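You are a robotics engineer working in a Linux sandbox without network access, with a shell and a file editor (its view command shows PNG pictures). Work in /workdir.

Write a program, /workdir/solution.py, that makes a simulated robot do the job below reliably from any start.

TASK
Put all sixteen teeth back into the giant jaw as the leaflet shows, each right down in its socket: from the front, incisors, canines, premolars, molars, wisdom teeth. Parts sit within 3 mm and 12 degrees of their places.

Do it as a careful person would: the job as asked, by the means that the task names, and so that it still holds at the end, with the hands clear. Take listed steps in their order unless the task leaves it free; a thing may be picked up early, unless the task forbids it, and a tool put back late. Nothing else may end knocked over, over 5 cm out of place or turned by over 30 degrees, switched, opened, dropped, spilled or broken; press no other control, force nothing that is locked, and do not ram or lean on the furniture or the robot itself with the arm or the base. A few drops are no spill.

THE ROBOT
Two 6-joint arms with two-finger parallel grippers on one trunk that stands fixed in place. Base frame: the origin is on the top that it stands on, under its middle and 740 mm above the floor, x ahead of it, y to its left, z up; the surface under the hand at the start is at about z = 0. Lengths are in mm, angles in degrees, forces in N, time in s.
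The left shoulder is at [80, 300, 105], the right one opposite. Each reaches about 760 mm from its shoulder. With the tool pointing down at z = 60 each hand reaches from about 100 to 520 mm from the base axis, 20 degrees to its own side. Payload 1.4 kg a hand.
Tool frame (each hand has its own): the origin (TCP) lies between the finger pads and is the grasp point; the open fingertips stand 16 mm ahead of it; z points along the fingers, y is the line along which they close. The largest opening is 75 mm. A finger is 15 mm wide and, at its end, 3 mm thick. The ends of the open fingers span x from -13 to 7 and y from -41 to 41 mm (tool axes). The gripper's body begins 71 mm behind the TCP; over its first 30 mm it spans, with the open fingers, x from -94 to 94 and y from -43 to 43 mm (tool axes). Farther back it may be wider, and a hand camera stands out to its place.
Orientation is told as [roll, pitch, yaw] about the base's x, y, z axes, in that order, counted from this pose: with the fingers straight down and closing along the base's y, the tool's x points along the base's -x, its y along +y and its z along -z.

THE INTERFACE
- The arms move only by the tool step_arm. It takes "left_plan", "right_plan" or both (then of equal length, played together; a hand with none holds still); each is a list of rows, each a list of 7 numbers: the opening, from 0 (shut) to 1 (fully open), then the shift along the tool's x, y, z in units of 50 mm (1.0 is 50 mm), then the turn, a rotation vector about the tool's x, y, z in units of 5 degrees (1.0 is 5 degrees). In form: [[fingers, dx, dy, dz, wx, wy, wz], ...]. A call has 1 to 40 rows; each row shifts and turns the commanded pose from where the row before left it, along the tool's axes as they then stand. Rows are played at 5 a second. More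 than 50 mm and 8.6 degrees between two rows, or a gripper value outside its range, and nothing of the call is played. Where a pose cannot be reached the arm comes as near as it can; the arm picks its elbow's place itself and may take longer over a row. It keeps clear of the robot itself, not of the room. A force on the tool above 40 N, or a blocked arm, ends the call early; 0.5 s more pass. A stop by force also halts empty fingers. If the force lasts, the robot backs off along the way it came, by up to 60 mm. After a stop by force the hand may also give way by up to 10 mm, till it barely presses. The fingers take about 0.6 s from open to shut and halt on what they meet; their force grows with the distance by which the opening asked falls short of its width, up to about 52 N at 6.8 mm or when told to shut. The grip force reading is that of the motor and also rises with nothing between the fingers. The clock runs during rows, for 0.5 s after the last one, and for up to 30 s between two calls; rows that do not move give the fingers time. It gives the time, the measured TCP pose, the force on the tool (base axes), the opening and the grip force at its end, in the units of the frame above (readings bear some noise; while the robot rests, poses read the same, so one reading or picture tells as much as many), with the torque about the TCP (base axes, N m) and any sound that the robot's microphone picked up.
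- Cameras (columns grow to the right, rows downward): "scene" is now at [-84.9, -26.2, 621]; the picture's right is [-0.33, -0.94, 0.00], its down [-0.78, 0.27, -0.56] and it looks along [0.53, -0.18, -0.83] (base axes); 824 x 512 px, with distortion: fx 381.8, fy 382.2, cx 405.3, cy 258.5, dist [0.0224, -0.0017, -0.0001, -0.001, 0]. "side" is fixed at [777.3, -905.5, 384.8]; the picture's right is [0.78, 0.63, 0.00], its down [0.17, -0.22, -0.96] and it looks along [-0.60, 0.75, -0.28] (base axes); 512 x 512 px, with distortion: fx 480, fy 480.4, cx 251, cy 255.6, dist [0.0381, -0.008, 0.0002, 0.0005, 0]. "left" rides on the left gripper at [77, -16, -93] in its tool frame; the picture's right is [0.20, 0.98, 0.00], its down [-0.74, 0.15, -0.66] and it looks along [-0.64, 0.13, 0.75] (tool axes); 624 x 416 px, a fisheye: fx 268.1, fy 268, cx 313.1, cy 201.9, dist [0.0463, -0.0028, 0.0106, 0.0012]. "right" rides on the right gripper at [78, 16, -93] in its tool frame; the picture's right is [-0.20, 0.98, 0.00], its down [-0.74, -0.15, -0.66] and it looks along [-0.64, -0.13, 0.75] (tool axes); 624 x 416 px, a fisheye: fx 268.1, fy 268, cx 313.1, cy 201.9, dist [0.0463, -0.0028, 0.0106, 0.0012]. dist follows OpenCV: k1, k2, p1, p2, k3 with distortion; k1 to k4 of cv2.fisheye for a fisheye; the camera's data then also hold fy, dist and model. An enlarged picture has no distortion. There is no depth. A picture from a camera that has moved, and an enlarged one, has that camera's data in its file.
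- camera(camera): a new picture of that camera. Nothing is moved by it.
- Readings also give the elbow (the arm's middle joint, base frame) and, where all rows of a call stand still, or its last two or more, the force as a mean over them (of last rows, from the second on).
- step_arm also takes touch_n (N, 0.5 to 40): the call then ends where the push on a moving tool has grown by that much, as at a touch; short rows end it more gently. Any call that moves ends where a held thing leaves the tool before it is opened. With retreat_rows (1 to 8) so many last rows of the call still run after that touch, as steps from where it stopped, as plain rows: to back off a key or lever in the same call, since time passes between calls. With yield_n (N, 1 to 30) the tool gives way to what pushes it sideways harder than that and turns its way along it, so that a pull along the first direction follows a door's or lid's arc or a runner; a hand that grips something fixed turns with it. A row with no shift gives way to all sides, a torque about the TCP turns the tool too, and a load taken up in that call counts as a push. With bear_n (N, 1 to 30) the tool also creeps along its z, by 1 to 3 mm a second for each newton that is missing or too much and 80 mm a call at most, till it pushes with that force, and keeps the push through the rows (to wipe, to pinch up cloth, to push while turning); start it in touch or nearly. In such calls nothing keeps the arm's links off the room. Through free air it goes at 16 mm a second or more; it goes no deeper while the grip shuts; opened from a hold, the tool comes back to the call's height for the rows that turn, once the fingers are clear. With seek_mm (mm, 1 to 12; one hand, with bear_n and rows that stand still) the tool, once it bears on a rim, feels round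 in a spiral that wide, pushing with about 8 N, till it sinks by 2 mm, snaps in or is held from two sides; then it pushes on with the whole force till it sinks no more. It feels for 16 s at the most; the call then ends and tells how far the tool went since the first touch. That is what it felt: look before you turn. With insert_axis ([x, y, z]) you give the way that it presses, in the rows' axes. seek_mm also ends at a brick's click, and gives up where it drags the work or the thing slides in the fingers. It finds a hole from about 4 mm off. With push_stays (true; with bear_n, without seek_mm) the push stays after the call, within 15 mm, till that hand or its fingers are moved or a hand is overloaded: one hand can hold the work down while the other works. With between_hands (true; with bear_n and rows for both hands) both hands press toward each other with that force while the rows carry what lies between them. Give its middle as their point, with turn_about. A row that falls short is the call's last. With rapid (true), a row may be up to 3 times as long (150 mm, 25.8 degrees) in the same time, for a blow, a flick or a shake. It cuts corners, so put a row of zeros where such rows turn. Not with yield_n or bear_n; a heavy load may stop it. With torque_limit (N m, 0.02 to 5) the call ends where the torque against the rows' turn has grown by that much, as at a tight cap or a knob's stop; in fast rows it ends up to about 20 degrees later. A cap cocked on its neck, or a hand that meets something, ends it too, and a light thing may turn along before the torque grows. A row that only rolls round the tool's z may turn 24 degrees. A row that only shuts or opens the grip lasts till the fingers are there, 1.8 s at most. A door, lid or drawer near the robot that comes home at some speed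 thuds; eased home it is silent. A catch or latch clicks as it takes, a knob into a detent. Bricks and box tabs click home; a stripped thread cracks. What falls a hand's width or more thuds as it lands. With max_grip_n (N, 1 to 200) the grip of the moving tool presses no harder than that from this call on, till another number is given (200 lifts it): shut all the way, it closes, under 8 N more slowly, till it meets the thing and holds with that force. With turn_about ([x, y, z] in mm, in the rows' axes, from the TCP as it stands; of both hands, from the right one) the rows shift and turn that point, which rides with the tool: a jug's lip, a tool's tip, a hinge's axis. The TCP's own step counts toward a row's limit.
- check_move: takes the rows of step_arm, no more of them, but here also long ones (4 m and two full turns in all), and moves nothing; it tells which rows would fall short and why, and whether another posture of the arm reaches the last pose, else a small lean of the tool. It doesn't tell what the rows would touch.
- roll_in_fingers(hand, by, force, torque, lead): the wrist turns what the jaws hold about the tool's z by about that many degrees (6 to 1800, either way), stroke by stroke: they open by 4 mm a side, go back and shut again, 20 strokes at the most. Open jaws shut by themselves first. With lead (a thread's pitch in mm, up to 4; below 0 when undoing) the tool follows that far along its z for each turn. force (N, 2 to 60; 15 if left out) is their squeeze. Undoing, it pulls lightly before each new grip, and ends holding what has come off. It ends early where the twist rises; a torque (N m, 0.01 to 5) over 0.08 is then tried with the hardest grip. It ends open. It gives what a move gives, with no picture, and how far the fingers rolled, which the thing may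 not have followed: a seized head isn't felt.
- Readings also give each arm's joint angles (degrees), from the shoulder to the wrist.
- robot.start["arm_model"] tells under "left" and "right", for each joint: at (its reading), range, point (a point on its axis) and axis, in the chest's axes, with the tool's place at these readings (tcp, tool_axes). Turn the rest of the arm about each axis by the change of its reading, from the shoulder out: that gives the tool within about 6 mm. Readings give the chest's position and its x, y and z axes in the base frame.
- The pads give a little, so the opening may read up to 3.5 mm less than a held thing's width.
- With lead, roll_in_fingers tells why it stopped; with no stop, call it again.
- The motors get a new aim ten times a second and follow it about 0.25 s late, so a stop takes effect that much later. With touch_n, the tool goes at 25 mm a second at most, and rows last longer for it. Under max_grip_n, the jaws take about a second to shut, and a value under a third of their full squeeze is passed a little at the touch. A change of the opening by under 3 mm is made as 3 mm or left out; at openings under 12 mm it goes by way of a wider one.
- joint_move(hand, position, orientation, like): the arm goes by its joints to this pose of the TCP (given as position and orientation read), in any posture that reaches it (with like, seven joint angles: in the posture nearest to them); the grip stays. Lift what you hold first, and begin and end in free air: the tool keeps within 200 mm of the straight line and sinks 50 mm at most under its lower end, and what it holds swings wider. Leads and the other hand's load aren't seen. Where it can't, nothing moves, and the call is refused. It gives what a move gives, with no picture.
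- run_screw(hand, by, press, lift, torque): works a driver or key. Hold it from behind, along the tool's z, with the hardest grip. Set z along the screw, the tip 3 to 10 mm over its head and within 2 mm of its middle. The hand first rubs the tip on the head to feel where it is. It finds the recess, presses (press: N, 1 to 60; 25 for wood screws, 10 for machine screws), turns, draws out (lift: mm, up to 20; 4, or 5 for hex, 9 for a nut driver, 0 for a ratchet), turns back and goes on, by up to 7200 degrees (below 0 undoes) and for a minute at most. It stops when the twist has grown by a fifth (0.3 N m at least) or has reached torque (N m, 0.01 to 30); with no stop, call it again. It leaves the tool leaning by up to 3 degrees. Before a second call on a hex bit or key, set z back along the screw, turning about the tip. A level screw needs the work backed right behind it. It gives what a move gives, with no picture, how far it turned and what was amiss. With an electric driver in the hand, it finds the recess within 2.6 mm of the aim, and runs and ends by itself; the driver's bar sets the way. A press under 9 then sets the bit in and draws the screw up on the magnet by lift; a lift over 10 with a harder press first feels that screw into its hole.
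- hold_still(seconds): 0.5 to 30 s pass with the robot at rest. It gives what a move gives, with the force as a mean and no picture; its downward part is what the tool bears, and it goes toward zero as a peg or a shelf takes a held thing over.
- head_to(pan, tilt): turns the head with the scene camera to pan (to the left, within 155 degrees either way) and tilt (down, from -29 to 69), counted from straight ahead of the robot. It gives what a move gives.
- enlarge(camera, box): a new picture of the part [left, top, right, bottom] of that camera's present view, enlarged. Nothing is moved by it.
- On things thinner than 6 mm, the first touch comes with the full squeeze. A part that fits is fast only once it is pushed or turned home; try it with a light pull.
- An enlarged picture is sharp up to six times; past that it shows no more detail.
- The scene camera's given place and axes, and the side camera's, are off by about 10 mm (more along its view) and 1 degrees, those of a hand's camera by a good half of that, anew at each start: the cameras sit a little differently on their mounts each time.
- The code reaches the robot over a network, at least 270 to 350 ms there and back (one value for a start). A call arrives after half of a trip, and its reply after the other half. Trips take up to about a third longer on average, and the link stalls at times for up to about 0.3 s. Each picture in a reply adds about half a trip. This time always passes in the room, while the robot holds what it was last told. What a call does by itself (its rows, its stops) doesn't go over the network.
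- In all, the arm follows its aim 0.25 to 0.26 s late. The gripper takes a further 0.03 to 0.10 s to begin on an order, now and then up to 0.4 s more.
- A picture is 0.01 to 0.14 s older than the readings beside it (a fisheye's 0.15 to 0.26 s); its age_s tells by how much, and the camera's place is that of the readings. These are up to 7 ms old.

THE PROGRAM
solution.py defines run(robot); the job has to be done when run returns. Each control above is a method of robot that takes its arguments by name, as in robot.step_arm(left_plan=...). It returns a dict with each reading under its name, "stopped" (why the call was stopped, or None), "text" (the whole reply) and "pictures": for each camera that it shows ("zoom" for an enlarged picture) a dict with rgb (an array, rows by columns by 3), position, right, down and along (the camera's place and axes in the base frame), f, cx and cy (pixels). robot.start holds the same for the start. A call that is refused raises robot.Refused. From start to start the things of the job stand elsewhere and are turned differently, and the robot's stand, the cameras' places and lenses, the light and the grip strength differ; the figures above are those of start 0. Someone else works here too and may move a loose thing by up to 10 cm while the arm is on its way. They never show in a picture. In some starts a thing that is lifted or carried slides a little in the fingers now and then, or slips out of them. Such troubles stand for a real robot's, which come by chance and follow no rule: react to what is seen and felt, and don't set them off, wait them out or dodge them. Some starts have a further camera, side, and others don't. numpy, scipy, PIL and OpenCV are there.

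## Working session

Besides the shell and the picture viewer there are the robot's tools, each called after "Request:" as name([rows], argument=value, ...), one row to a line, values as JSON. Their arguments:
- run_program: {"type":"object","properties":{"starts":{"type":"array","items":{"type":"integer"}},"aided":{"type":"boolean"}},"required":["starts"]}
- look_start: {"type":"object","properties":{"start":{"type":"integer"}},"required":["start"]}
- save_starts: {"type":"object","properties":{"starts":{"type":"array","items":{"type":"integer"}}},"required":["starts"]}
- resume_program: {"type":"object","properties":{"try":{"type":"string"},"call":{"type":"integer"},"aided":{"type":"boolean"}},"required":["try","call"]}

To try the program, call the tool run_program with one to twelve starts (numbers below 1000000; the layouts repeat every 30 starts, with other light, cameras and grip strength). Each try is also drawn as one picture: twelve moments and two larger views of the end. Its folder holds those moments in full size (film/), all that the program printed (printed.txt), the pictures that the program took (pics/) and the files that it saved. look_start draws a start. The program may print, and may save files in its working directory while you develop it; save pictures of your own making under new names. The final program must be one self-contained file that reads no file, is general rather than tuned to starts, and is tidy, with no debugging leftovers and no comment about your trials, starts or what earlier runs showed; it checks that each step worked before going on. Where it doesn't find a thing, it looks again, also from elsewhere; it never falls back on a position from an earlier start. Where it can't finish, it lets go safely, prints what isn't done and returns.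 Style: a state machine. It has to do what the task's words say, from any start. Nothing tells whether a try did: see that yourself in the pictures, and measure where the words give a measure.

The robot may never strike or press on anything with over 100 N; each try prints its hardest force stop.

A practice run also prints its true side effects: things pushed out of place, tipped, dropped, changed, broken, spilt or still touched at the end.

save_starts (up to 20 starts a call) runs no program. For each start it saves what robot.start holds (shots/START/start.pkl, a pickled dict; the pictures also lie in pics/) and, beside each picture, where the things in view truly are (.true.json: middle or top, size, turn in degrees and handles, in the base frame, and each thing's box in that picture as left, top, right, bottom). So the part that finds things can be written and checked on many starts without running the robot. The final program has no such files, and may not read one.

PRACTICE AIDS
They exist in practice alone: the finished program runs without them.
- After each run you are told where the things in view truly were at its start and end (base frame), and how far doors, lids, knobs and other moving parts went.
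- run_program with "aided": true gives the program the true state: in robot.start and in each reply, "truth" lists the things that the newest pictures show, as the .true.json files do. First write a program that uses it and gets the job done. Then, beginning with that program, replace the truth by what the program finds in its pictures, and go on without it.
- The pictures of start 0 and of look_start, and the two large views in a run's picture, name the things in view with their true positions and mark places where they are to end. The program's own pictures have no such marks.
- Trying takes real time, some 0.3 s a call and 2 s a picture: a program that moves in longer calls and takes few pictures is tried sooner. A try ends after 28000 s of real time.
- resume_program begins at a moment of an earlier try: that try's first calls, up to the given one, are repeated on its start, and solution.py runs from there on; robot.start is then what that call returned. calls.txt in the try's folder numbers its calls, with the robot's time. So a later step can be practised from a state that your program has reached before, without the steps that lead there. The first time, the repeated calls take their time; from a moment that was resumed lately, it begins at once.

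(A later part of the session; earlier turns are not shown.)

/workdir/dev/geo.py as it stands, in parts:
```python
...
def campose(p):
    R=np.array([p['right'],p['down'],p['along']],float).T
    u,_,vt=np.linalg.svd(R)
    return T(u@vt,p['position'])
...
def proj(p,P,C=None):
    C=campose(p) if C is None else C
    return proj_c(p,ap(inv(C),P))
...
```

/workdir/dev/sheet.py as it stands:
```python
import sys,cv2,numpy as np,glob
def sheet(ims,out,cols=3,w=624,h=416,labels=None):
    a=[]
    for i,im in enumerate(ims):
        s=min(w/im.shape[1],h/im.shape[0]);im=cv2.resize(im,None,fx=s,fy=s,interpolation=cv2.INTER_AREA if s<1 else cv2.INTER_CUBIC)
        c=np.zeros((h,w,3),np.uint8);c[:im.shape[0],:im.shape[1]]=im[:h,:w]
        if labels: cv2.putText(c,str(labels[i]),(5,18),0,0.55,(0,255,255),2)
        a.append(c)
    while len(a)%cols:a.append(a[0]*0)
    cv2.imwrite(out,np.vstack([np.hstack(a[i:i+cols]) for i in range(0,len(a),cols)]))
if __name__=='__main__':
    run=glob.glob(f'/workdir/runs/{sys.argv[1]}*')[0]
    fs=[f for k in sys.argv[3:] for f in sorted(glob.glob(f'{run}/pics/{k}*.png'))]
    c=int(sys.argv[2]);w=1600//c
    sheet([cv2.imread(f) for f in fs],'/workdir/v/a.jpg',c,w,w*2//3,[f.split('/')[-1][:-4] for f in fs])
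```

Request:
run_program(starts=[3], aided=true)

```text
start 3: the program ran to its end; ended at 218 s after 146 calls; force stops 0; side effects: none; picture: runs/007_start3/film.png
truly, at the start (base frame, mm): premolar tooth middle [287.0, 196.0, 32.0], turned -90.0 degrees; incisor tooth middle [287.0, 140.0, 34.0], turned -90.0 degrees; molar tooth middle [287.0, 84.0, 31.0], turned -90.0 degrees; canine tooth middle [287.0, 28.0, 37.0], turned -90.0 degrees; molar tooth middle [353.0, 196.0, 31.0], turned -90.0 degrees; wisdom tooth middle [353.0, 140.0, 30.0], turned -90.0 degrees; incisor tooth middle [353.0, 84.0, 34.0], turned -90.0 degrees; premolar tooth middle [353.0, 28.0, 32.0], turned -90.0 degrees; incisor tooth middle [287.0, -348.0, 34.0], turned -90.0 degrees; molar tooth middle [287.0, -404.0, 31.0], turned -90.0 degrees; premolar tooth middle [287.0, -460.0, 32.0], turned -90.0 degrees; incisor tooth middle [287.0, -516.0, 34.0], turned -90.0 degrees; wisdom tooth middle [353.0, -348.0, 30.0], turned -90.0 degrees; premolar tooth middle [353.0, -404.0, 32.0], turned -90.0 degrees; canine tooth middle [353.0, -460.0, 37.0], turned -90.0 degrees; molar tooth middle [353.0, -516.0, 31.0], turned -90.0 degrees
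truly, at the end (base frame, mm): premolar tooth middle [287.0, 196.0, 32.0], turned -90.0 degrees; incisor tooth middle [287.0, 140.0, 34.0], turned -90.0 degrees; molar tooth middle [287.0, 84.0, 31.0], turned -90.0 degrees; canine tooth middle [287.0, 28.0, 37.0], turned -90.0 degrees; molar tooth middle [353.0, 196.0, 31.0], turned -90.0 degrees; wisdom tooth middle [353.0, 140.0, 30.0], turned -90.0 degrees; incisor tooth middle [353.0, 84.0, 34.0], turned -90.0 degrees; premolar tooth middle [353.0, 28.0, 32.0], turned -90.0 degrees; incisor tooth middle [287.0, -348.0, 34.0], turned -91.0 degrees; molar tooth middle [287.0, -404.0, 31.0], turned -90.0 degrees; premolar tooth middle [287.0, -460.0, 32.0], turned -90.0 degrees; incisor tooth middle [287.0, -516.0, 34.0], turned -90.0 degrees; wisdom tooth middle [354.0, -348.0, 30.0], turned -90.0 degrees; premolar tooth middle [353.0, -404.0, 32.0], turned -90.0 degrees; canine tooth middle [353.0, -460.0, 37.0], turned -92.0 degrees; molar tooth middle [353.0, -516.0, 31.0], turned -90.0 degrees
.7   51.8] err [ 1.4  0.3 -0.2] [-0.1 -0.2  0.2] F [-0.9, 0.3, 0.4] w 47.2 0.1 
131 shut t 192.3 pos [ 286.8 -347.4   50.3] err [-0.2  0.6 -1.7] [0.2 0.3 0.4] F [-0.2, -0.1, -0.3] w 16.0 17.0 
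   truth {'name': 'incisor tooth', 'centre': [288.0, -348.0, 34.0], 'size': [17.0, 17.0, 54.0], 'yaw': -91.0, 'tilt': 0, 'foot_top_z': [7.0, 61.0]}
132 lift t 195.3 pos [ 289.  -348.4   93.3] err [ 2.  -0.4 -3.7] [0.2 0.3 0.4] F [0.9, 0.4, -0.6] w 16.0 16.7 
   truth {'name': 'incisor tooth', 'centre': [290.0, -349.0, 77.0], 'size': [17.0, 17.0, 54.0], 'yaw': -91.0, 'tilt': 0, 'foot_top_z': [50.0, 104.0]}
135  t 197.4 pos [ 288.  -347.   120.4] err [ 1.   1.  -4.6] [0.2 0.4 0.5] F [-1.3, 0.6, -1.0] w 16.0 16.8 
136  t 200.3 pos [ 290.8 -449.4  133.1] err [ 3.8  0.6 -1.9] [-0.13 -0.15  0.2 ] F [-1.0, 0.1, -0.3] w 16.0 16.7 
   truth {'name': 'incisor tooth', 'centre': [297.0, -448.0, 116.0], 'size': [17.0, 17.0, 54.0], 'yaw': -41.0, 'tilt': 2, 'foot_top_z': [88.0, 143.0]}
138  t 203.3 pos [ 289.  -449.9  131.3] err [ 2.   0.1 -3.7] [0.18 0.22 0.7 ] F [0.2, -0.7, 0.0] w 16.0 16.9 
   truth {'name': 'incisor tooth', 'centre': [292.0, -450.0, 114.0], 'size': [17.0, 17.0, 54.0], 'yaw': -86.0, 'tilt': 1, 'foot_top_z': [87.0, 141.0]}
140  t 206.4 pos [ 290.5 -451.4  131.5] err [ 3.5 -1.4 -3.5] [0.19 0.23 0.6 ] F [1.1, 0.2, 0.4] w 16.0 17.2 
   truth {'name': 'incisor tooth', 'centre': [290.0, -450.0, 114.0], 'size': [17.0, 17.0, 54.0], 'yaw': -131.0, 'tilt': 1, 'foot_top_z': [87.0, 141.0]}
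142  t 208.9 pos [ 289.  -349.6  122.2] err [ 2.  -1.6 -2.8] [ 0.3  0.1 -0.2] F [-1.4, -0.7, -0.6] w 16.0 17.3 
143  t 210.5 pos [ 288.9 -348.8   96.2] err [ 1.9 -0.8 -0.8] [ 0.2 -0.1  0.1] F [-0.2, -0.8, 0.1] w 16.0 16.5 
144 back t 214.3 pos [ 286.1 -347.3   61.8] err [0. 0. 0.] [0. 0. 0.] F [0.3, -0.2, 0.6] w 16.0 16.2 stopped in row 15 (right hand): the force on the tool changed by as much as was asked; the commanded pose now lies on the row's line, as far along as the tool got
   truth {'name': 'incisor tooth', 'centre': [287.0, -349.0, 45.0], 'size': [17.0, 17.0, 54.0], 'yaw': -92.0, 'tilt': 1, 'foot_top_z': [18.0, 72.0]}
145  t 216.2 pos [ 287.7 -347.2   61.2] err [ 1.6  0.1 -0.6] [-0.2 -0.3  0.1] F [0.9, 0.1, 1.1] w 46.0 0.1 
   truth {'name': 'incisor tooth', 'centre': [287.0, -348.0, 34.0], 'size': [17.0, 17.0, 54.0], 'yaw': -91.0, 'tilt': 0, 'foot_top_z': [7.0, 61.0]}
146  t 217.8 pos [ 288.4 -346.7   97.6] err [ 1.4  1.3 -2.4] [ 0.  -0.1  0.1] F [-0.2, -0.3, -0.7] w 46.0 0.0
```

```bash
cd /workdir; grep -A1 "shut\|back\|lift" runs/007_start3/printed.txt | cut -c1-200 | sed "s/'size': [^]]*], //; s/'name': //" | grep -v "^--" | head -14; cat > dev/lg.py <<'EOF'
from rig import *
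import glob
def load(run):
    d=glob.glob(f'/workdir/runs/{run}*')[0]
    L=pickle.load(open(d+'/log.pkl','rb'));pics={};last=L[0][2]
    for i,e in enumerate(L):
        r=e[2]
        if 'left_position' in r:last=r
        if i and r.get('pictures'):
            p=dict(next(iter(r['pictures'].values())));p['cam']=e[1]['camera'];p['zoom']=e[0]=='enlarge';p['last']=last;p['truth']=r.get('truth');pics[i]=p
    return L,pics
EOF
cd dev; python3 - <<'EOF'
from lg import *
from sheet import sheet
L,P=load('007')
print({i:(p['cam'][:2],p['rgb'].shape[1]) for i,p in P.items()})
ks=[i for i,p in P.items() if p['zoom'] and p['cam'] in('right','left')][:30]
sheet([P[k]['rgb'][...,::-1] for k in ks],'../v/a.jpg',6,280,280,ks)
EOF
```

```text
95 shut t 123.6 pos [ 353.  -347.8   52.6] err [0.  0.2 0.6] [0.  0.  0.1] F [-0.7, 0.4, 0.3] w 26.1 16.5 
   truth {'wisdom tooth', 'centre': [354.0, -348.0, 30.0], 'yaw': -90.0, 'tilt': 0, 'foot_top_z': [7.0, 53.0]}
96 lift t 126.6 pos [ 353.1 -347.4   93.8] err [ 0.1  0.6 -3.2] [0.1 0.3 0.1] F [0.9, 0.4, -0.9] w 26.1 16.3 
   truth {'wisdom tooth', 'centre': [354.0, -347.0, 71.0], 'yaw': -90.0, 'tilt': 0, 'foot_top_z': [48.0, 94.0]}
108 back t 145.5 pos [ 353.2 -347.7   54.9] err [0.2 0.3 1.9] [-0.  -0.3 -0.2] F [-0.9, 0.1, 0.1] w 26.1 16.2 
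   truth {'wisdom tooth', 'centre': [354.0, -347.0, 32.0], 'yaw': -90.0, 'tilt': 0, 'foot_top_z': [9.0, 56.0]}
113 shut t 157.6 pos [ 352.2 -459.7   52.4] err [-0.8  0.3  0.4] [-0.2  0.2 -0. ] F [-0.9, 0.4, -0.2] w 21.1 15.8 
   truth {'canine tooth', 'centre': [354.0, -460.0, 37.0], 'yaw': -91.0, 'tilt': 0, 'foot_top_z': [7.0, 66.0]}
114 lift t 160.6 pos [ 352.9 -460.1   94.8] err [-0.1 -0.1 -2.2] [-0.2  0.2 -0. ] F [1.5, -0.1, 0.4] w 21.1 16.2 
   truth {'canine tooth', 'centre': [355.0, -461.0, 79.0], 'yaw': -91.0, 'tilt': 0, 'foot_top_z': [49.0, 108.0]}
126 back t 179.8 pos [ 351.5 -459.7   64.8] err [0. 0. 0.] [0. 0. 0.] F [-1.2, -0.1, 0.4] w 21.1 16.4 stopped in row 15 (right hand): the force on the tool changed by as much as was asked; the command
   truth {'canine tooth', 'centre': [353.0, -460.0, 49.0], 'yaw': -91.0, 'tilt': 0, 'foot_top_z': [20.0, 79.0]}
131 shut t 192.3 pos [ 286.8 -347.4   50.3] err [-0.2  0.6 -1.7] [0.2 0.3 0.4] F [-0.2, -0.1, -0.3] w 16.0 17.0 
   truth {'incisor tooth', 'centre': [288.0, -348.0, 34.0], 'yaw': -91.0, 'tilt': 0, 'foot_top_z': [7.0, 61.0]}
{1: ('sc', 824), 2: ('sc', 824), 3: ('sc', 824), 4: ('sc', 824), 5: ('si', 512), 6: ('si', 512), 7: ('si', 512), 8: ('si', 512), 9: ('si', 512), 10: ('si', 512), 11: ('si', 512), 14: ('ri', 624), 16: ('ri', 624), 18: ('ri', 624), 20: ('ri', 624), 23: ('le', 624), 25: ('le', 624), 27: ('le', 624), 29: ('le', 624), 32: ('ri', 624), 33: ('ri', 624), 35: ('ri', 624), 36: ('ri', 624), 38: ('ri', 624), 39: ('ri', 624), 41: ('ri', 624), 42: ('ri', 624), 44: ('ri', 624), 45: ('ri', 624), 47: ('ri', 624), 48: ('ri', 624), 50: ('ri', 624), 51: ('ri', 624), 53: ('ri', 624), 54: ('ri', 624), 56: ('ri', 624), 57: ('ri', 624), 59: ('ri', 624), 60: ('ri', 624), 62: ('ri', 624), 63: ('ri', 624), 65: ('ri',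 624), 66: ('ri', 624), 68: ('ri', 624), 69: ('ri', 624), 71: ('ri', 624), 72: ('ri', 624), 74: ('ri', 624), 75: ('ri', 624), 77: ('ri', 624), 78: ('ri', 624), 80: ('ri', 624), 81: ('ri', 624), 83: ('ri', 624), 84: ('ri', 624), 86: ('ri', 624), 87: ('ri', 624), 89: ('ri', 624), 90: ('ri', 624), 97: ('ri', 624), 98: ('ri', 624), 101: ('si', 512), 103: ('si', 512), 105: ('si', 512), 115: ('ri', 624), 116: ('ri', 624), 119: ('si', 512), 121: ('si', 512), 123: ('si', 512), 133: ('ri', 624), 134: ('ri', 624), 137: ('si', 512), 139: ('si', 512), 141: ('si', 512)}
```

View /workdir/v/a.jpg

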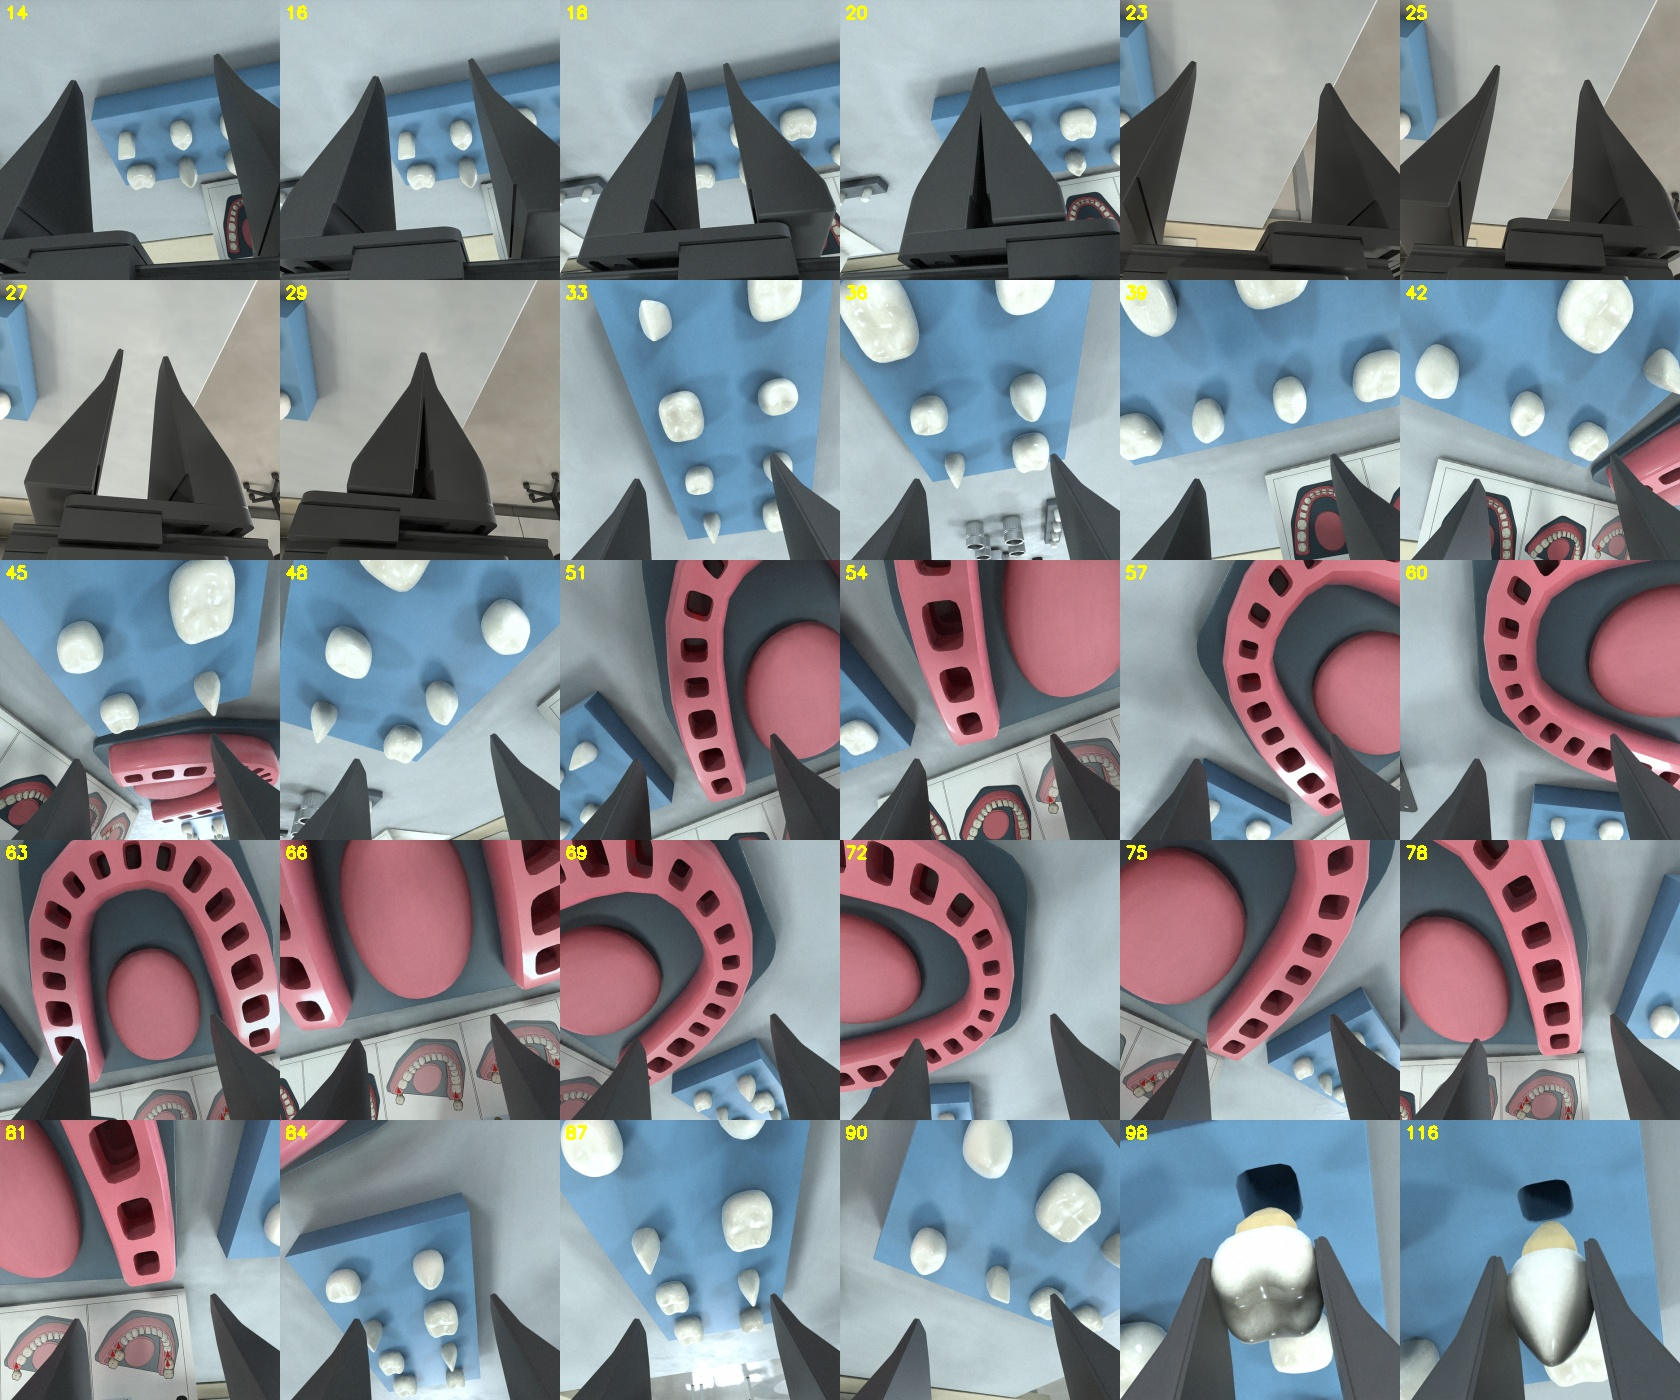

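```bash
cd /workdir/dev; python3 - <<'EOF'
from lg import *
from sheet import sheet
L,P=load('007');L6,P6=load('006')
ims=[P[k]['rgb'][130:450,100:420,::-1] for k in (101,105,119,123,137,141)]+[P6[k]['rgb'][130:450,130:450,::-1] for k in (20,66)]+[P[k]['rgb'][100:420,100:420,::-1] for k in (5,6,7,8)]
sheet(ims,'../v/a.jpg',4,420,420)
EOF
```

```text
(no output)
```

View /workdir/v/a.jpg

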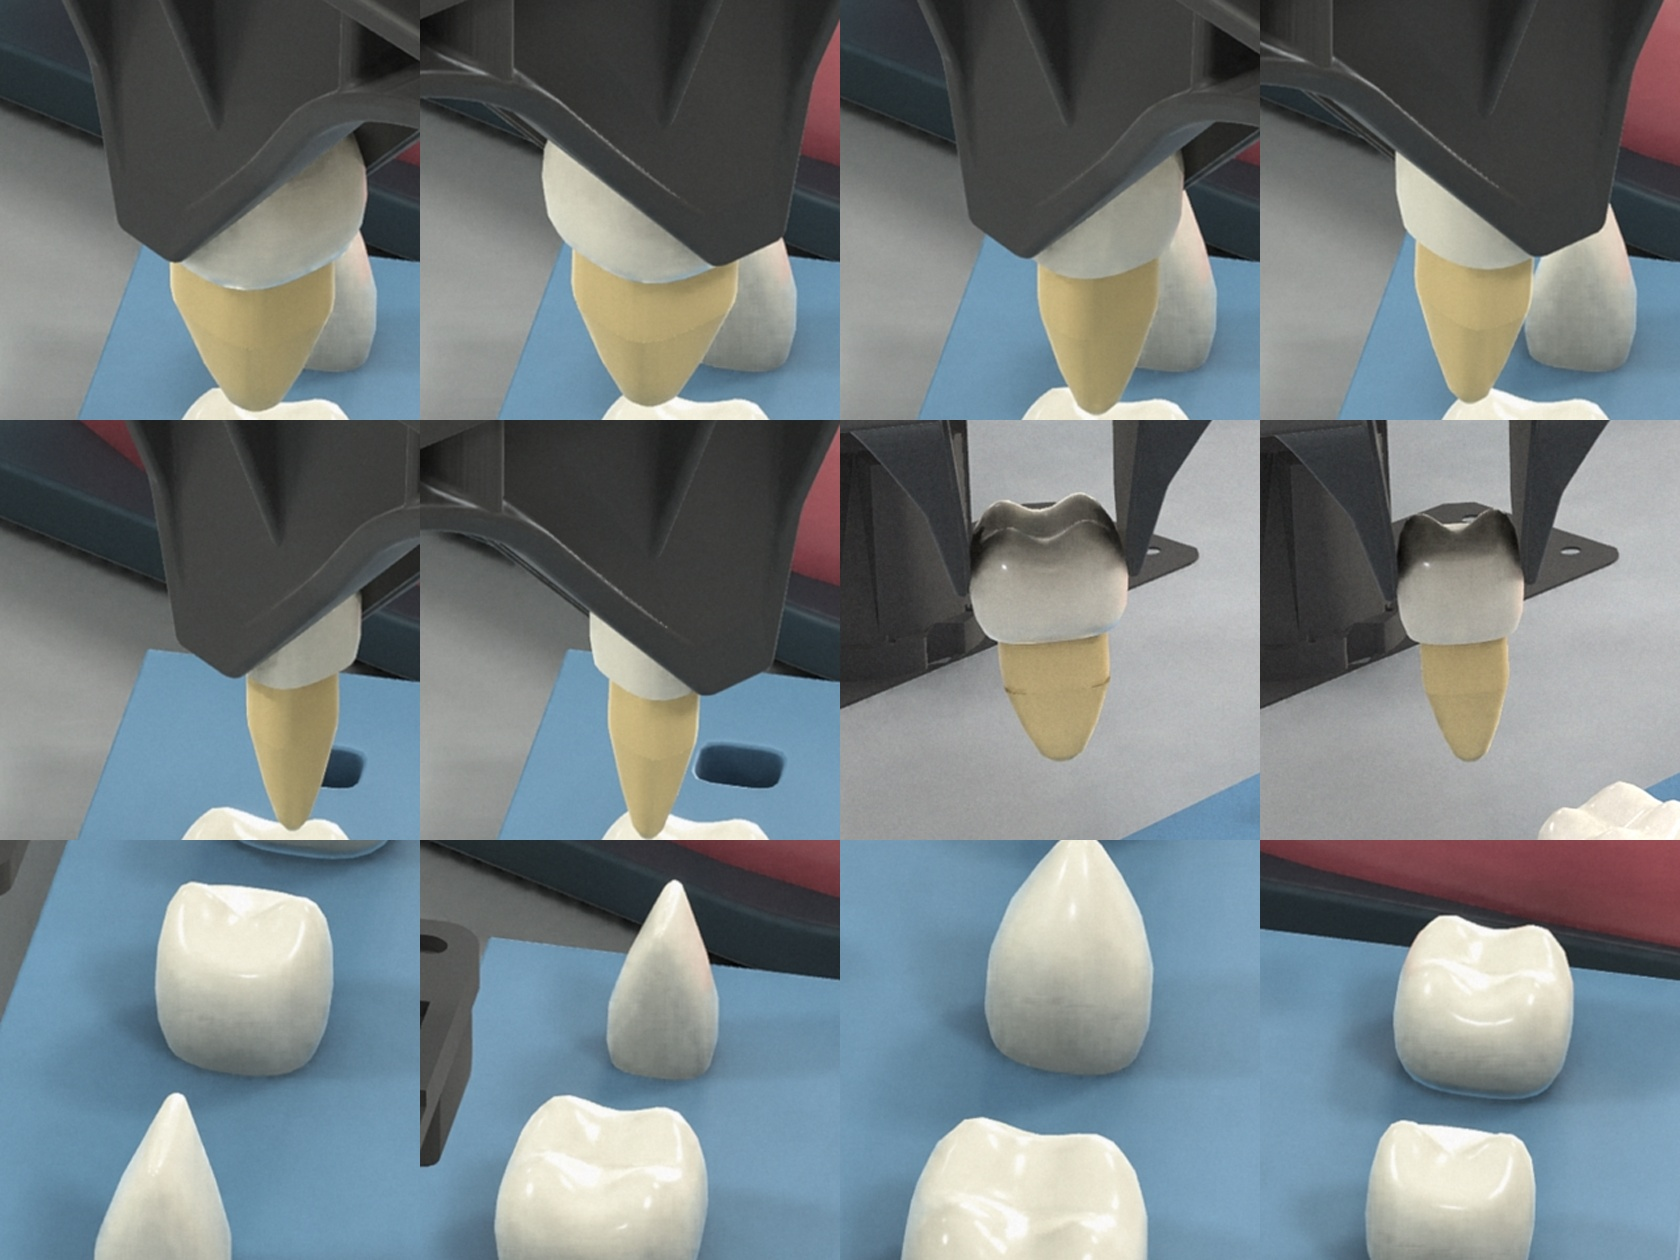

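```bash
cd /workdir/dev; cat > ba.py <<'EOF'
from lg import *
import scipy.ndimage as ndi
def ring(a,b,n,m=32):
    t=np.arange(m)*2*np.pi/m;c,s=np.cos(t),np.sin(t)
    r=(np.abs(c)**n+np.abs(s)**n)**(-1/n)
    return np.stack([a*c*r,b*s*r],-1)
def loft(rows,m=32):
    return np.vstack([np.c_[ring(a,b,n,m),np.full(m,z)] for z,a,b,n in rows])
def silh(V,eye,m=48):
    c=V.mean(0);w=c-eye;w/=np.linalg.norm(w)
    e1=np.cross(w,[0,0,1.]) if abs(w[2])<.9 else np.cross(w,[1.,0,0]);e1/=np.linalg.norm(e1);e2=np.cross(w,e1)
    D=V-eye;xy=np.c_[D@e1,D@e2]/(D@w)[:,None]*100
    i=cv2.convexHull(xy.astype(np.float32),returnPoints=False)[:,0];j=np.roll(i,-1)
    d=xy[j]-xy[i];l=np.linalg.norm(d,axis=1)+1e-9;cum=np.r_[0,np.cumsum(l)]
    s=(np.arange(m)+.5)*cum[-1]/m;k=np.searchsorted(cum,s)-1;t=(s-cum[k])/l[k]
    i,j=i[k],j[k]
    tan=V[j]-V[i];P=V[i]+t[:,None]*tan
    N=np.cross(tan,P-eye);N/=np.linalg.norm(N,axis=1)[:,None]+1e-12
    N*=np.sign(((P-c)*N).sum(1))[:,None]
    return i,j,t[:,None],P,tan,N
def imgnormal(p,C,P,tan,N):
    u=proj(p,P,C);t=proj(p,P+tan/np.linalg.norm(tan,axis=1)[:,None]*.05,C)-u;o=proj(p,P+N*.05,C)-u
    n=np.c_[t[:,1],-t[:,0]];n/=np.linalg.norm(n,axis=1)[:,None]+1e-12
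    return u,n*np.sign((n*o).sum(1))[:,None]
def feats(p):
    if 'F' not in p:
        im=cv2.GaussianBlur(p['rgb'].astype(np.float32),(0,0),.7)
        p['F']={'white':np.minimum(im[...,0],im[...,1]),'dark':-im[...,0],'blue':im[...,2]-im[...,0],'rgb':im,'tan':np.minimum(im[...,0],im[...,1])-im[...,2],'black':-im.max(2)}
    return p['F']
def search(F,u,n,reach,signed=True):
    s=np.arange(-reach-1,reach+1.01,.5);t=np.c_[n[:,1],-n[:,0]]
    pr=0
    for o in (-1,0,1):
        m=(u[:,None]+s[None,:,None]*n[:,None]+o*t[:,None]).astype(np.float32)
        pr=pr+cv2.remap(F,m[...,0],m[...,1],cv2.INTER_LINEAR,borderMode=cv2.BORDER_REPLICATE)/3
    g=pr[:,:-4]-pr[:,4:];s=s[2:-2]
    if g.ndim==3:g=np.linalg.norm(g,axis=2)
    elif not signed:g=abs(g)
    k=np.argmax(g*np.exp(-.5*(s/reach)**2*.7),1).clip(1,len(s)-2);r=np.arange(len(u))
    for _ in range(2):
        k=(k+np.argmax(np.c_[g[r,k-1],g[r,k],g[r,k+1]],1)-1).clip(1,len(s)-2)
    a,b,c=g[r,k-1],g[r,k],g[r,k+1]
    off=s[k]+.5*np.clip(.5*(a-c)/np.minimum(a-2*b+c,-1e-6),-1,1)
    H,W=F.shape[:2]
    ok=(b>=a)&(b>=c)&(u[:,0]>3)&(u[:,1]>3)&(u[:,0]<W-4)&(u[:,1]<H-4)
    return off,np.where(ok,b,0)
def gn(X,factors,fixed=(),iters=2):
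    keys=[k for k in X if k not in fixed];ix={};n=0
    for k in keys:ix[k]=np.arange(n,n+len(X[k]));n+=len(X[k])
    for _ in range(iters):
        H=np.eye(n)*1e-6;g=np.zeros(n)
        for ks,f,c in factors:
            a=[X[k] for k in ks];r=f(*a);J=[];I=[]
            for m,k in enumerate(ks):
                if k in ix:
                    for d in range(len(a[m])):
                        b=list(a);b[m]=a[m].copy();b[m][d]+=1e-4;J.append((f(*b)-r)/1e-4)
                    I+=list(ix[k])
            if not J:continue
            J=np.array(J).T;w=1/(1+(r/c)**2) if c else np.ones(len(r))
            H[np.ix_(I,I)]+=J.T@(J*w[:,None]);g[I]+=J.T@(w*r)
        d=-np.linalg.solve(H,g)
        for k in keys:X[k]=X[k]+d[ix[k]]
def rrect(a,b,r,m=5):
    out=[];nr=[]
    for k,(sx,sy) in enumerate([(1,1),(-1,1),(-1,-1),(1,-1)]):
        for t in (np.array([25,65])+90*k):
            d=np.array([np.cos(np.radians(t)),np.sin(np.radians(t))]);out.append(np.array([sx*(a-r),sy*(b-r)])+r*d);nr.append(d)
    for t in np.linspace(-.9,.9,m):
        for s in (1,-1):
            out+=[[s*a,t*(b-r)],[t*(a-r),s*b]];nr+=[[s,0],[0,s]]
    return np.c_[np.array(out),np.zeros(len(out))],np.c_[np.array(nr),np.zeros(len(out))]
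def Tz(x,y,z,yaw): return T(rv([0,0,np.radians(yaw)]),[x,y,z])
def DT(v): return T(rv(np.radians(v[3:6])),v[:3])
EOF
cat > ba1.py <<'EOF'
from ba import *
from sheet import sheet
KIND=['incisor','canine','premolar','molar','wisdom']
SK=[0,0,1,2,2,3,3,4]
HH=dict(zip(KIND,[28,33,24,22,20]));SZ=dict(zip(KIND,[(17,17),(20,22),(21,24),(33,30),(28,27)]))
TT=np.array([0,.1,.25,.42,.6,.75,.9,1])
init={'incisor':([.75,.8,.85,.9,.95,1,1,.95],[.85,.95,1,.9,.65,.45,.22,.08]),'canine':([.75,.85,.95,1,.95,.75,.4,.1],[.85,.92,1,.97,.8,.55,.3,.08]),
 'premolar':([.7,.8,.92,1,1,.9,.5,.1],[.8,.9,.97,1,.98,.93,.82,.65]),'molar':([.75,.85,.95,1,1,.95,.75,.55],[.8,.9,.97,1,.98,.92,.75,.55])}
init['wisdom']=init['molar']
X={}
for k in KIND:
    X[k]=np.r_[np.array(init[k][0])*SZ[k][0]/2,np.array(init[k][1])*SZ[k][1]/2,2.8,2.8,2.8,HH[k]]
X0={k:X[k].copy() for k in KIND}
def crown(v): return loft(zip(TT*v[19],v[:8],v[8:16],np.interp(TT,[0,.6,1],v[16:19])))
S=[(226,9.7,7),(231.5,29,23),(244,46,47),(263,59.5,61),(285,69.5,68),(313,79,74),(347,87.5,78),(381,94.5,80)]
for i,s in enumerate(S):X['s',i]=np.array(s,float)
for i,ab in enumerate([(5,6.5),(6.5,8.5),(7,9),(11.5,10.5),(9.5,9.5)]):X['h',i]=np.array([*ab,3.])
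X['jaw']=np.array([-160.,45,0]);X['rack']=np.array([63.,112,33,320,0])
def sockT(s,j,sg): return Tz(s[0],j[0]+sg*s[1],j[1],-90-sg*s[2]+j[2])
teeth=json.load(open('../shots/0/pics/000_scene.true.json'))['things']
teeth=[(t['name'].split()[0],Tz(*t['centre'][:2],33,-90)) for t in teeth]
views=[]
L,P=load('007')
for i,p in P.items():
    if i<=11: views.append((('7',p['cam']),p))
    elif 32<=i<=90: views.append((('7',i-p['zoom']),p))
for i in range(5,11):
    p=json.load(open(f'../runs/004_start0/pics/{i:03d}_zoom.json'));p['rgb']=cv2.imread(f'../runs/004_start0/pics/{i:03d}_zoom.png')[...,::-1].copy();p['cam']='scene' if i<8 else 'side';p['zoom']=True
    views.append((('4',p['cam']),p))
for k,p in views:X[k]=np.zeros(6)
def camT(p,v): return campose(p)@T(np.eye(3),[0,0,0])@pivot(p,v)
def pivot(p,v):
    d=T(np.eye(3),[0,0,150 if p['cam']=='right' else 750]);return d@DT(v)@inv(d)
def blocked(p):
    im=p['rgb'].astype(int)
    m=(im.max(2)<95)&(im.max(2)-im.min(2)<16) if p['cam']=='right' else np.zeros(im.shape[:2],bool)
    return ndi.binary_dilation(ndi.binary_opening(m,iterations=6 if p['zoom'] else 3),iterations=7 if p['zoom'] else 4)
for k,p in views:p['blk']=blocked(p)
def build(mm,c,draw=False):
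    F=[];ims=[];st={}
    for key,p in views:
        C=camT(p,X[key]);eye=C[:3,3];f=feats(p);im=p['rgb'][...,::-1].copy()
        H,W=im.shape[:2];depth=np.full((H,W),1e4,np.float32);sil=[]
        for k,M in sorted(teeth,key=lambda t:-np.linalg.norm(t[1][:3,3]-eye)):
            if ap(inv(C),M[:3,3])[2]<30:continue
            V=ap(M,crown(X[k]));s=silh(V,eye);sil.append((k,M,s))
            cv2.fillConvexPoly(depth,proj(p,s[3]+s[5]*1.5,C).clip(-9999,9999).astype(np.int32),float(np.linalg.norm(M[:3,3]-eye)))
        def add(name,P,tan,N,feat,thr,dist,keys,fn,minel=0):
            Pc=ap(inv(C),P)
            if Pc[:,2].mean()<30 or (np.linalg.norm(Pc.mean(0))>330 and p['cam']=='right'):return
            u,n=imgnormal(p,C,P,tan,N);sc=p['f']/np.linalg.norm(Pc,axis=1).mean()
            off,g=search(f[feat],u,n,max(2,int(mm*sc)))
            ui=u.round().astype(int).clip(0,[W-1,H-1])
            ok=(g>thr)&(depth[ui[:,1],ui[:,0]]>dist-5)&~p['blk'][ui[:,1],ui[:,0]]&(Pc[:,2]>.45*np.linalg.norm(Pc,axis=1))
            if ok.sum()<5:return
            q=(u+off[:,None]*n)[ok];n=n[ok];wt=1/max(sc,3)
            F.append(([key]+keys,lambda v,*a,p=p:((proj(p,fn(*a)[ok],camT(p,v))-q)*n).sum(1)*wt/.15,c/.15))
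            st.setdefault(name,[]).extend(off[ok]/sc)
            for a,b in zip(u[ok],q):
                cv2.circle(im,tuple(int(x) for x in a.round()),1,(0,255,0),-1);cv2.line(im,tuple(int(x) for x in a.round()),tuple(int(x) for x in b.round()),(0,0,255))
        for k,M,(i,j,t,Pp,tan,N) in sil:
            def fn(v,M=M,i=i,j=j,t=t):V=crown(v);return ap(M,V[i]*(1-t)+V[j]*t)
            add(k,Pp,tan,N,'white',8,np.linalg.norm(M[:3,3]-eye),[k],fn)
        for i in range(8):
            for sg in (1,-1):
                M=sockT(X['s',i],X['jaw'],sg);R,N=rrect(*X['h',SK[i]]);N=N@M[:3,:3].T
                d=eye-M[:3,3]
                if d[2]/np.linalg.norm(d)<.33:continue
                add('sock',ap(M,R),np.cross(N,[0,0,1]),N,'dark',12,np.linalg.norm(d),[('s',i),('h',SK[i]),'jaw'],lambda s,h,j,sg=sg:ap(sockT(s,j,sg),rrect(*h)[0]))
        for y in (112,-432):
            R,N=rrect(*X['rack'][:2],0,14)
            fn=lambda r,y=y:rrect(*r[:2],0,14)[0][8:]+[r[3],y+r[4]*np.sign(y),r[2]]
            Pp=fn(X['rack']);N=N[8:]
            if mm<3:add('rack',Pp,np.cross(N,[0,0,1]),N,'rgb',10,np.linalg.norm(Pp-eye,axis=1)+20,['rack'],fn)
        ims.append(im)
    print(mm,{k:(len(v),round(float(np.median(np.abs(v))),3)) for k,v in st.items()},flush=True)
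    for key in {k for k,p in views}:F.append(([key],lambda v:v/[10,10,10,3,3,3],0))
    for k in KIND:F.append(([k],lambda v,k=k:np.r_[(v-X0[k])/1.5,np.diff(v[:8]-X0[k][:8],2)/.3,np.diff(v[8:16]-X0[k][8:16],2)/.3],0))
    return F,ims
model=[k for k in X if not(isinstance(k,tuple) and k[0] in '47')]
for mm,c,fix in [(12,4,1),(9,3,1),(7,2,1),(5,1.5,1),(4,1,1),(2.5,.7,0),(2,.4,0),(1.5,.3,0),(1,.2,0),(1,.2,0)]:
    F,ims=build(mm,c);gn(X,F,model if fix else (),2 if fix else 1)
for k in X:print(k,X[k])
pickle.dump(X,open('X1.pkl','wb'))
ims=[im for im,(k,p) in zip(ims,views) if p['zoom']]
sheet(ims[:20],'../v/a.jpg',5,380,380);sheet(ims[20:],'../v/b.jpg',5,380,380)
EOF
time python3 ba1.py
```

```text
12 {'sock': (7118, 4.238), 'molar': (2072, 4.664), 'wisdom': (1399, 4.918), 'incisor': (1918, 3.994), 'premolar': (2516, 4.972), 'canine': (1297, 4.795)}
9 {'sock': (7835, 0.926), 'molar': (2225, 0.878), 'wisdom': (1499, 1.114), 'incisor': (2340, 1.086), 'premolar': (2681, 0.752), 'canine': (1479, 0.855)}
7 {'sock': (8160, 0.739), 'molar': (2249, 0.552), 'wisdom': (1487, 0.704), 'incisor': (2406, 0.67), 'premolar': (2764, 0.504), 'canine': (1512, 0.537)}
5 {'sock': (8154, 0.627), 'molar': (2264, 0.521), 'wisdom': (1471, 0.587), 'incisor': (2393, 0.582), 'premolar': (2750, 0.437), 'canine': (1500, 0.471)}
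4 {'sock': (8093, 0.599), 'molar': (2182, 0.495), 'wisdom': (1433, 0.563), 'incisor': (2318, 0.559), 'premolar': (2687, 0.403), 'canine': (1450, 0.434)}
2.5 {'sock': (7484, 0.534), 'molar': (2083, 0.448), 'wisdom': (1373, 0.517), 'incisor': (2203, 0.522), 'premolar': (2560, 0.359), 'canine': (1350, 0.375), 'rack': (605, 0.627)}
2 {'sock': (8250, 0.174), 'molar': (2168, 0.202), 'wisdom': (1467, 0.247), 'incisor': (2378, 0.186), 'premolar': (2653, 0.169), 'canine': (1458, 0.199), 'rack': (878, 0.402)}
1.5 {'sock': (8273, 0.091), 'molar': (2144, 0.139), 'wisdom': (1456, 0.171), 'incisor': (2409, 0.117), 'premolar': (2669, 0.112), 'canine': (1484, 0.125), 'rack': (1139, 0.197)}
1 {'sock': (8269, 0.078), 'molar': (2086, 0.121), 'wisdom': (1424, 0.158), 'incisor': (2409, 0.098), 'premolar': (2660, 0.1), 'canine': (1475, 0.097), 'rack': (1130, 0.134)}
1 {'sock': (8269, 0.072), 'molar': (2062, 0.114), 'wisdom': (1400, 0.146), 'incisor': (2399, 0.088), 'premolar': (2652, 0.092), 'canine': (1472, 0.088), 'rack': (1134, 0.12)}
incisor [ 7.17  7.48  7.77  8.04  8.22  8.47  8.52  8.18  7.94  8.47  8.55  7.85  6.05  4.69  2.91  1.69  2.93  3.16  3.06 26.04]
canine [ 8.58  9.22  9.77 10.09  9.86  8.51  5.29  2.57 10.13 10.92 11.13 10.43  8.58  6.07  3.68  1.83  2.48  2.51  2.5  30.72]
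premolar [ 9.12  9.81 10.32 10.58 10.37  9.39  5.65  1.99 10.55 11.33 11.85 12.06 11.87 11.15 10.49  9.24  2.5   2.43  2.77 21.91]
molar [14.44 15.51 16.26 16.46 16.06 14.45 11.05  7.08 13.21 14.28 14.82 15.   14.41 12.92 10.45  7.24  2.92  3.13  6.4  21.57]
wisdom [12.13 13.14 13.79 14.   13.53 12.14  9.01  5.83 11.86 12.8  13.33 13.49 12.96 11.51  9.2   6.53  2.96  3.09  7.58 19.73]
('s', 0) [222.29   9.83   6.97]
('s', 1) [227.53  28.7   23.95]
('s', 2) [239.89  45.51  46.95]
('s', 3) [258.73  58.87  61.99]
('s', 4) [280.27  68.92  67.94]
('s', 5) [308.4   78.6   72.95]
('s', 6) [343.01  87.56  77.94]
('s', 7) [375.75  93.41  81.98]
('h', 0) [5.09 6.11 3.27]
('h', 1) [6.27 8.11 4.15]
('h', 2) [6.97 8.7  4.56]
('h', 3) [12.47 10.74  6.78]
('h', 4) [10.24  9.23  5.74]
jaw [-160.02   46.71    0.  ]
rack [ 65.88 111.95  32.55 320.06  -0.  ]
('7', 'scene') [-9.55 -4.6   4.73 -0.4  -0.52 -0.41]
('7', 'side') [-1.92 -5.   -1.96  0.08  0.12 -0.65]
('7', 32) [ 1.16 -8.71  3.64  2.75 -0.71  0.25]
('7', 35) [-0.8  -9.88  3.68  2.89 -0.85  0.03]
('7', 38) [ 2.37 -6.36  6.8   1.43  0.61  2.08]
('7', 41) [ 1.82 -4.08  8.06 -0.08  0.61  2.14]
('7', 44) [-1.22 -2.54  7.87 -1.11 -0.26  1.27]
('7', 47) [ 3.73 -9.52  4.7   2.63  0.41  1.3 ]
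('7', 50) [-0.69 -3.55  6.41  2.02 -0.17  0.98]
('7', 53) [ 0.12 -5.62  5.45  2.25  0.12  0.84]
('7', 56) [-0.85 -3.73  6.93  2.04 -0.67  0.57]
('7', 59) [-1.06 -3.27  7.44  1.61 -1.36 -0.01]
('7', 62) [-2.59 -3.27  6.67  1.87 -0.31  0.95]
('7', 65) [-1.61 -5.35  5.39  2.17 -0.04  0.72]
('7', 68) [-2.7  -7.57  4.03  1.34  0.18  1.36]
('7', 71) [-0.29 -7.6   4.73  0.57  0.45  1.53]
('7', 74) [-1.6  -7.01  4.35  1.47  0.38  1.13]
('7', 77) [-4.43 -5.17  6.42  2.04 -0.34  0.61]
('7', 80) [-3.43 -6.01  5.96  2.16 -0.17  0.41]
('7', 83) [-3.53 -9.12  2.74  1.56  0.2   1.42]
('7', 86) [-2.65 -9.28  1.88  1.6   0.31  1.3 ]
('7', 89) [-4.92 -8.23  4.9   2.15  0.02  0.58]
('4', 'scene') [10.87 -0.24  2.32 -0.05  0.04 -0.96]
('4', 'side') [-0.41  1.42 -5.41 -0.09 -0.48  0.04]
real	0m39.145s
user	0m38.368s
sys	0m0.899s
```

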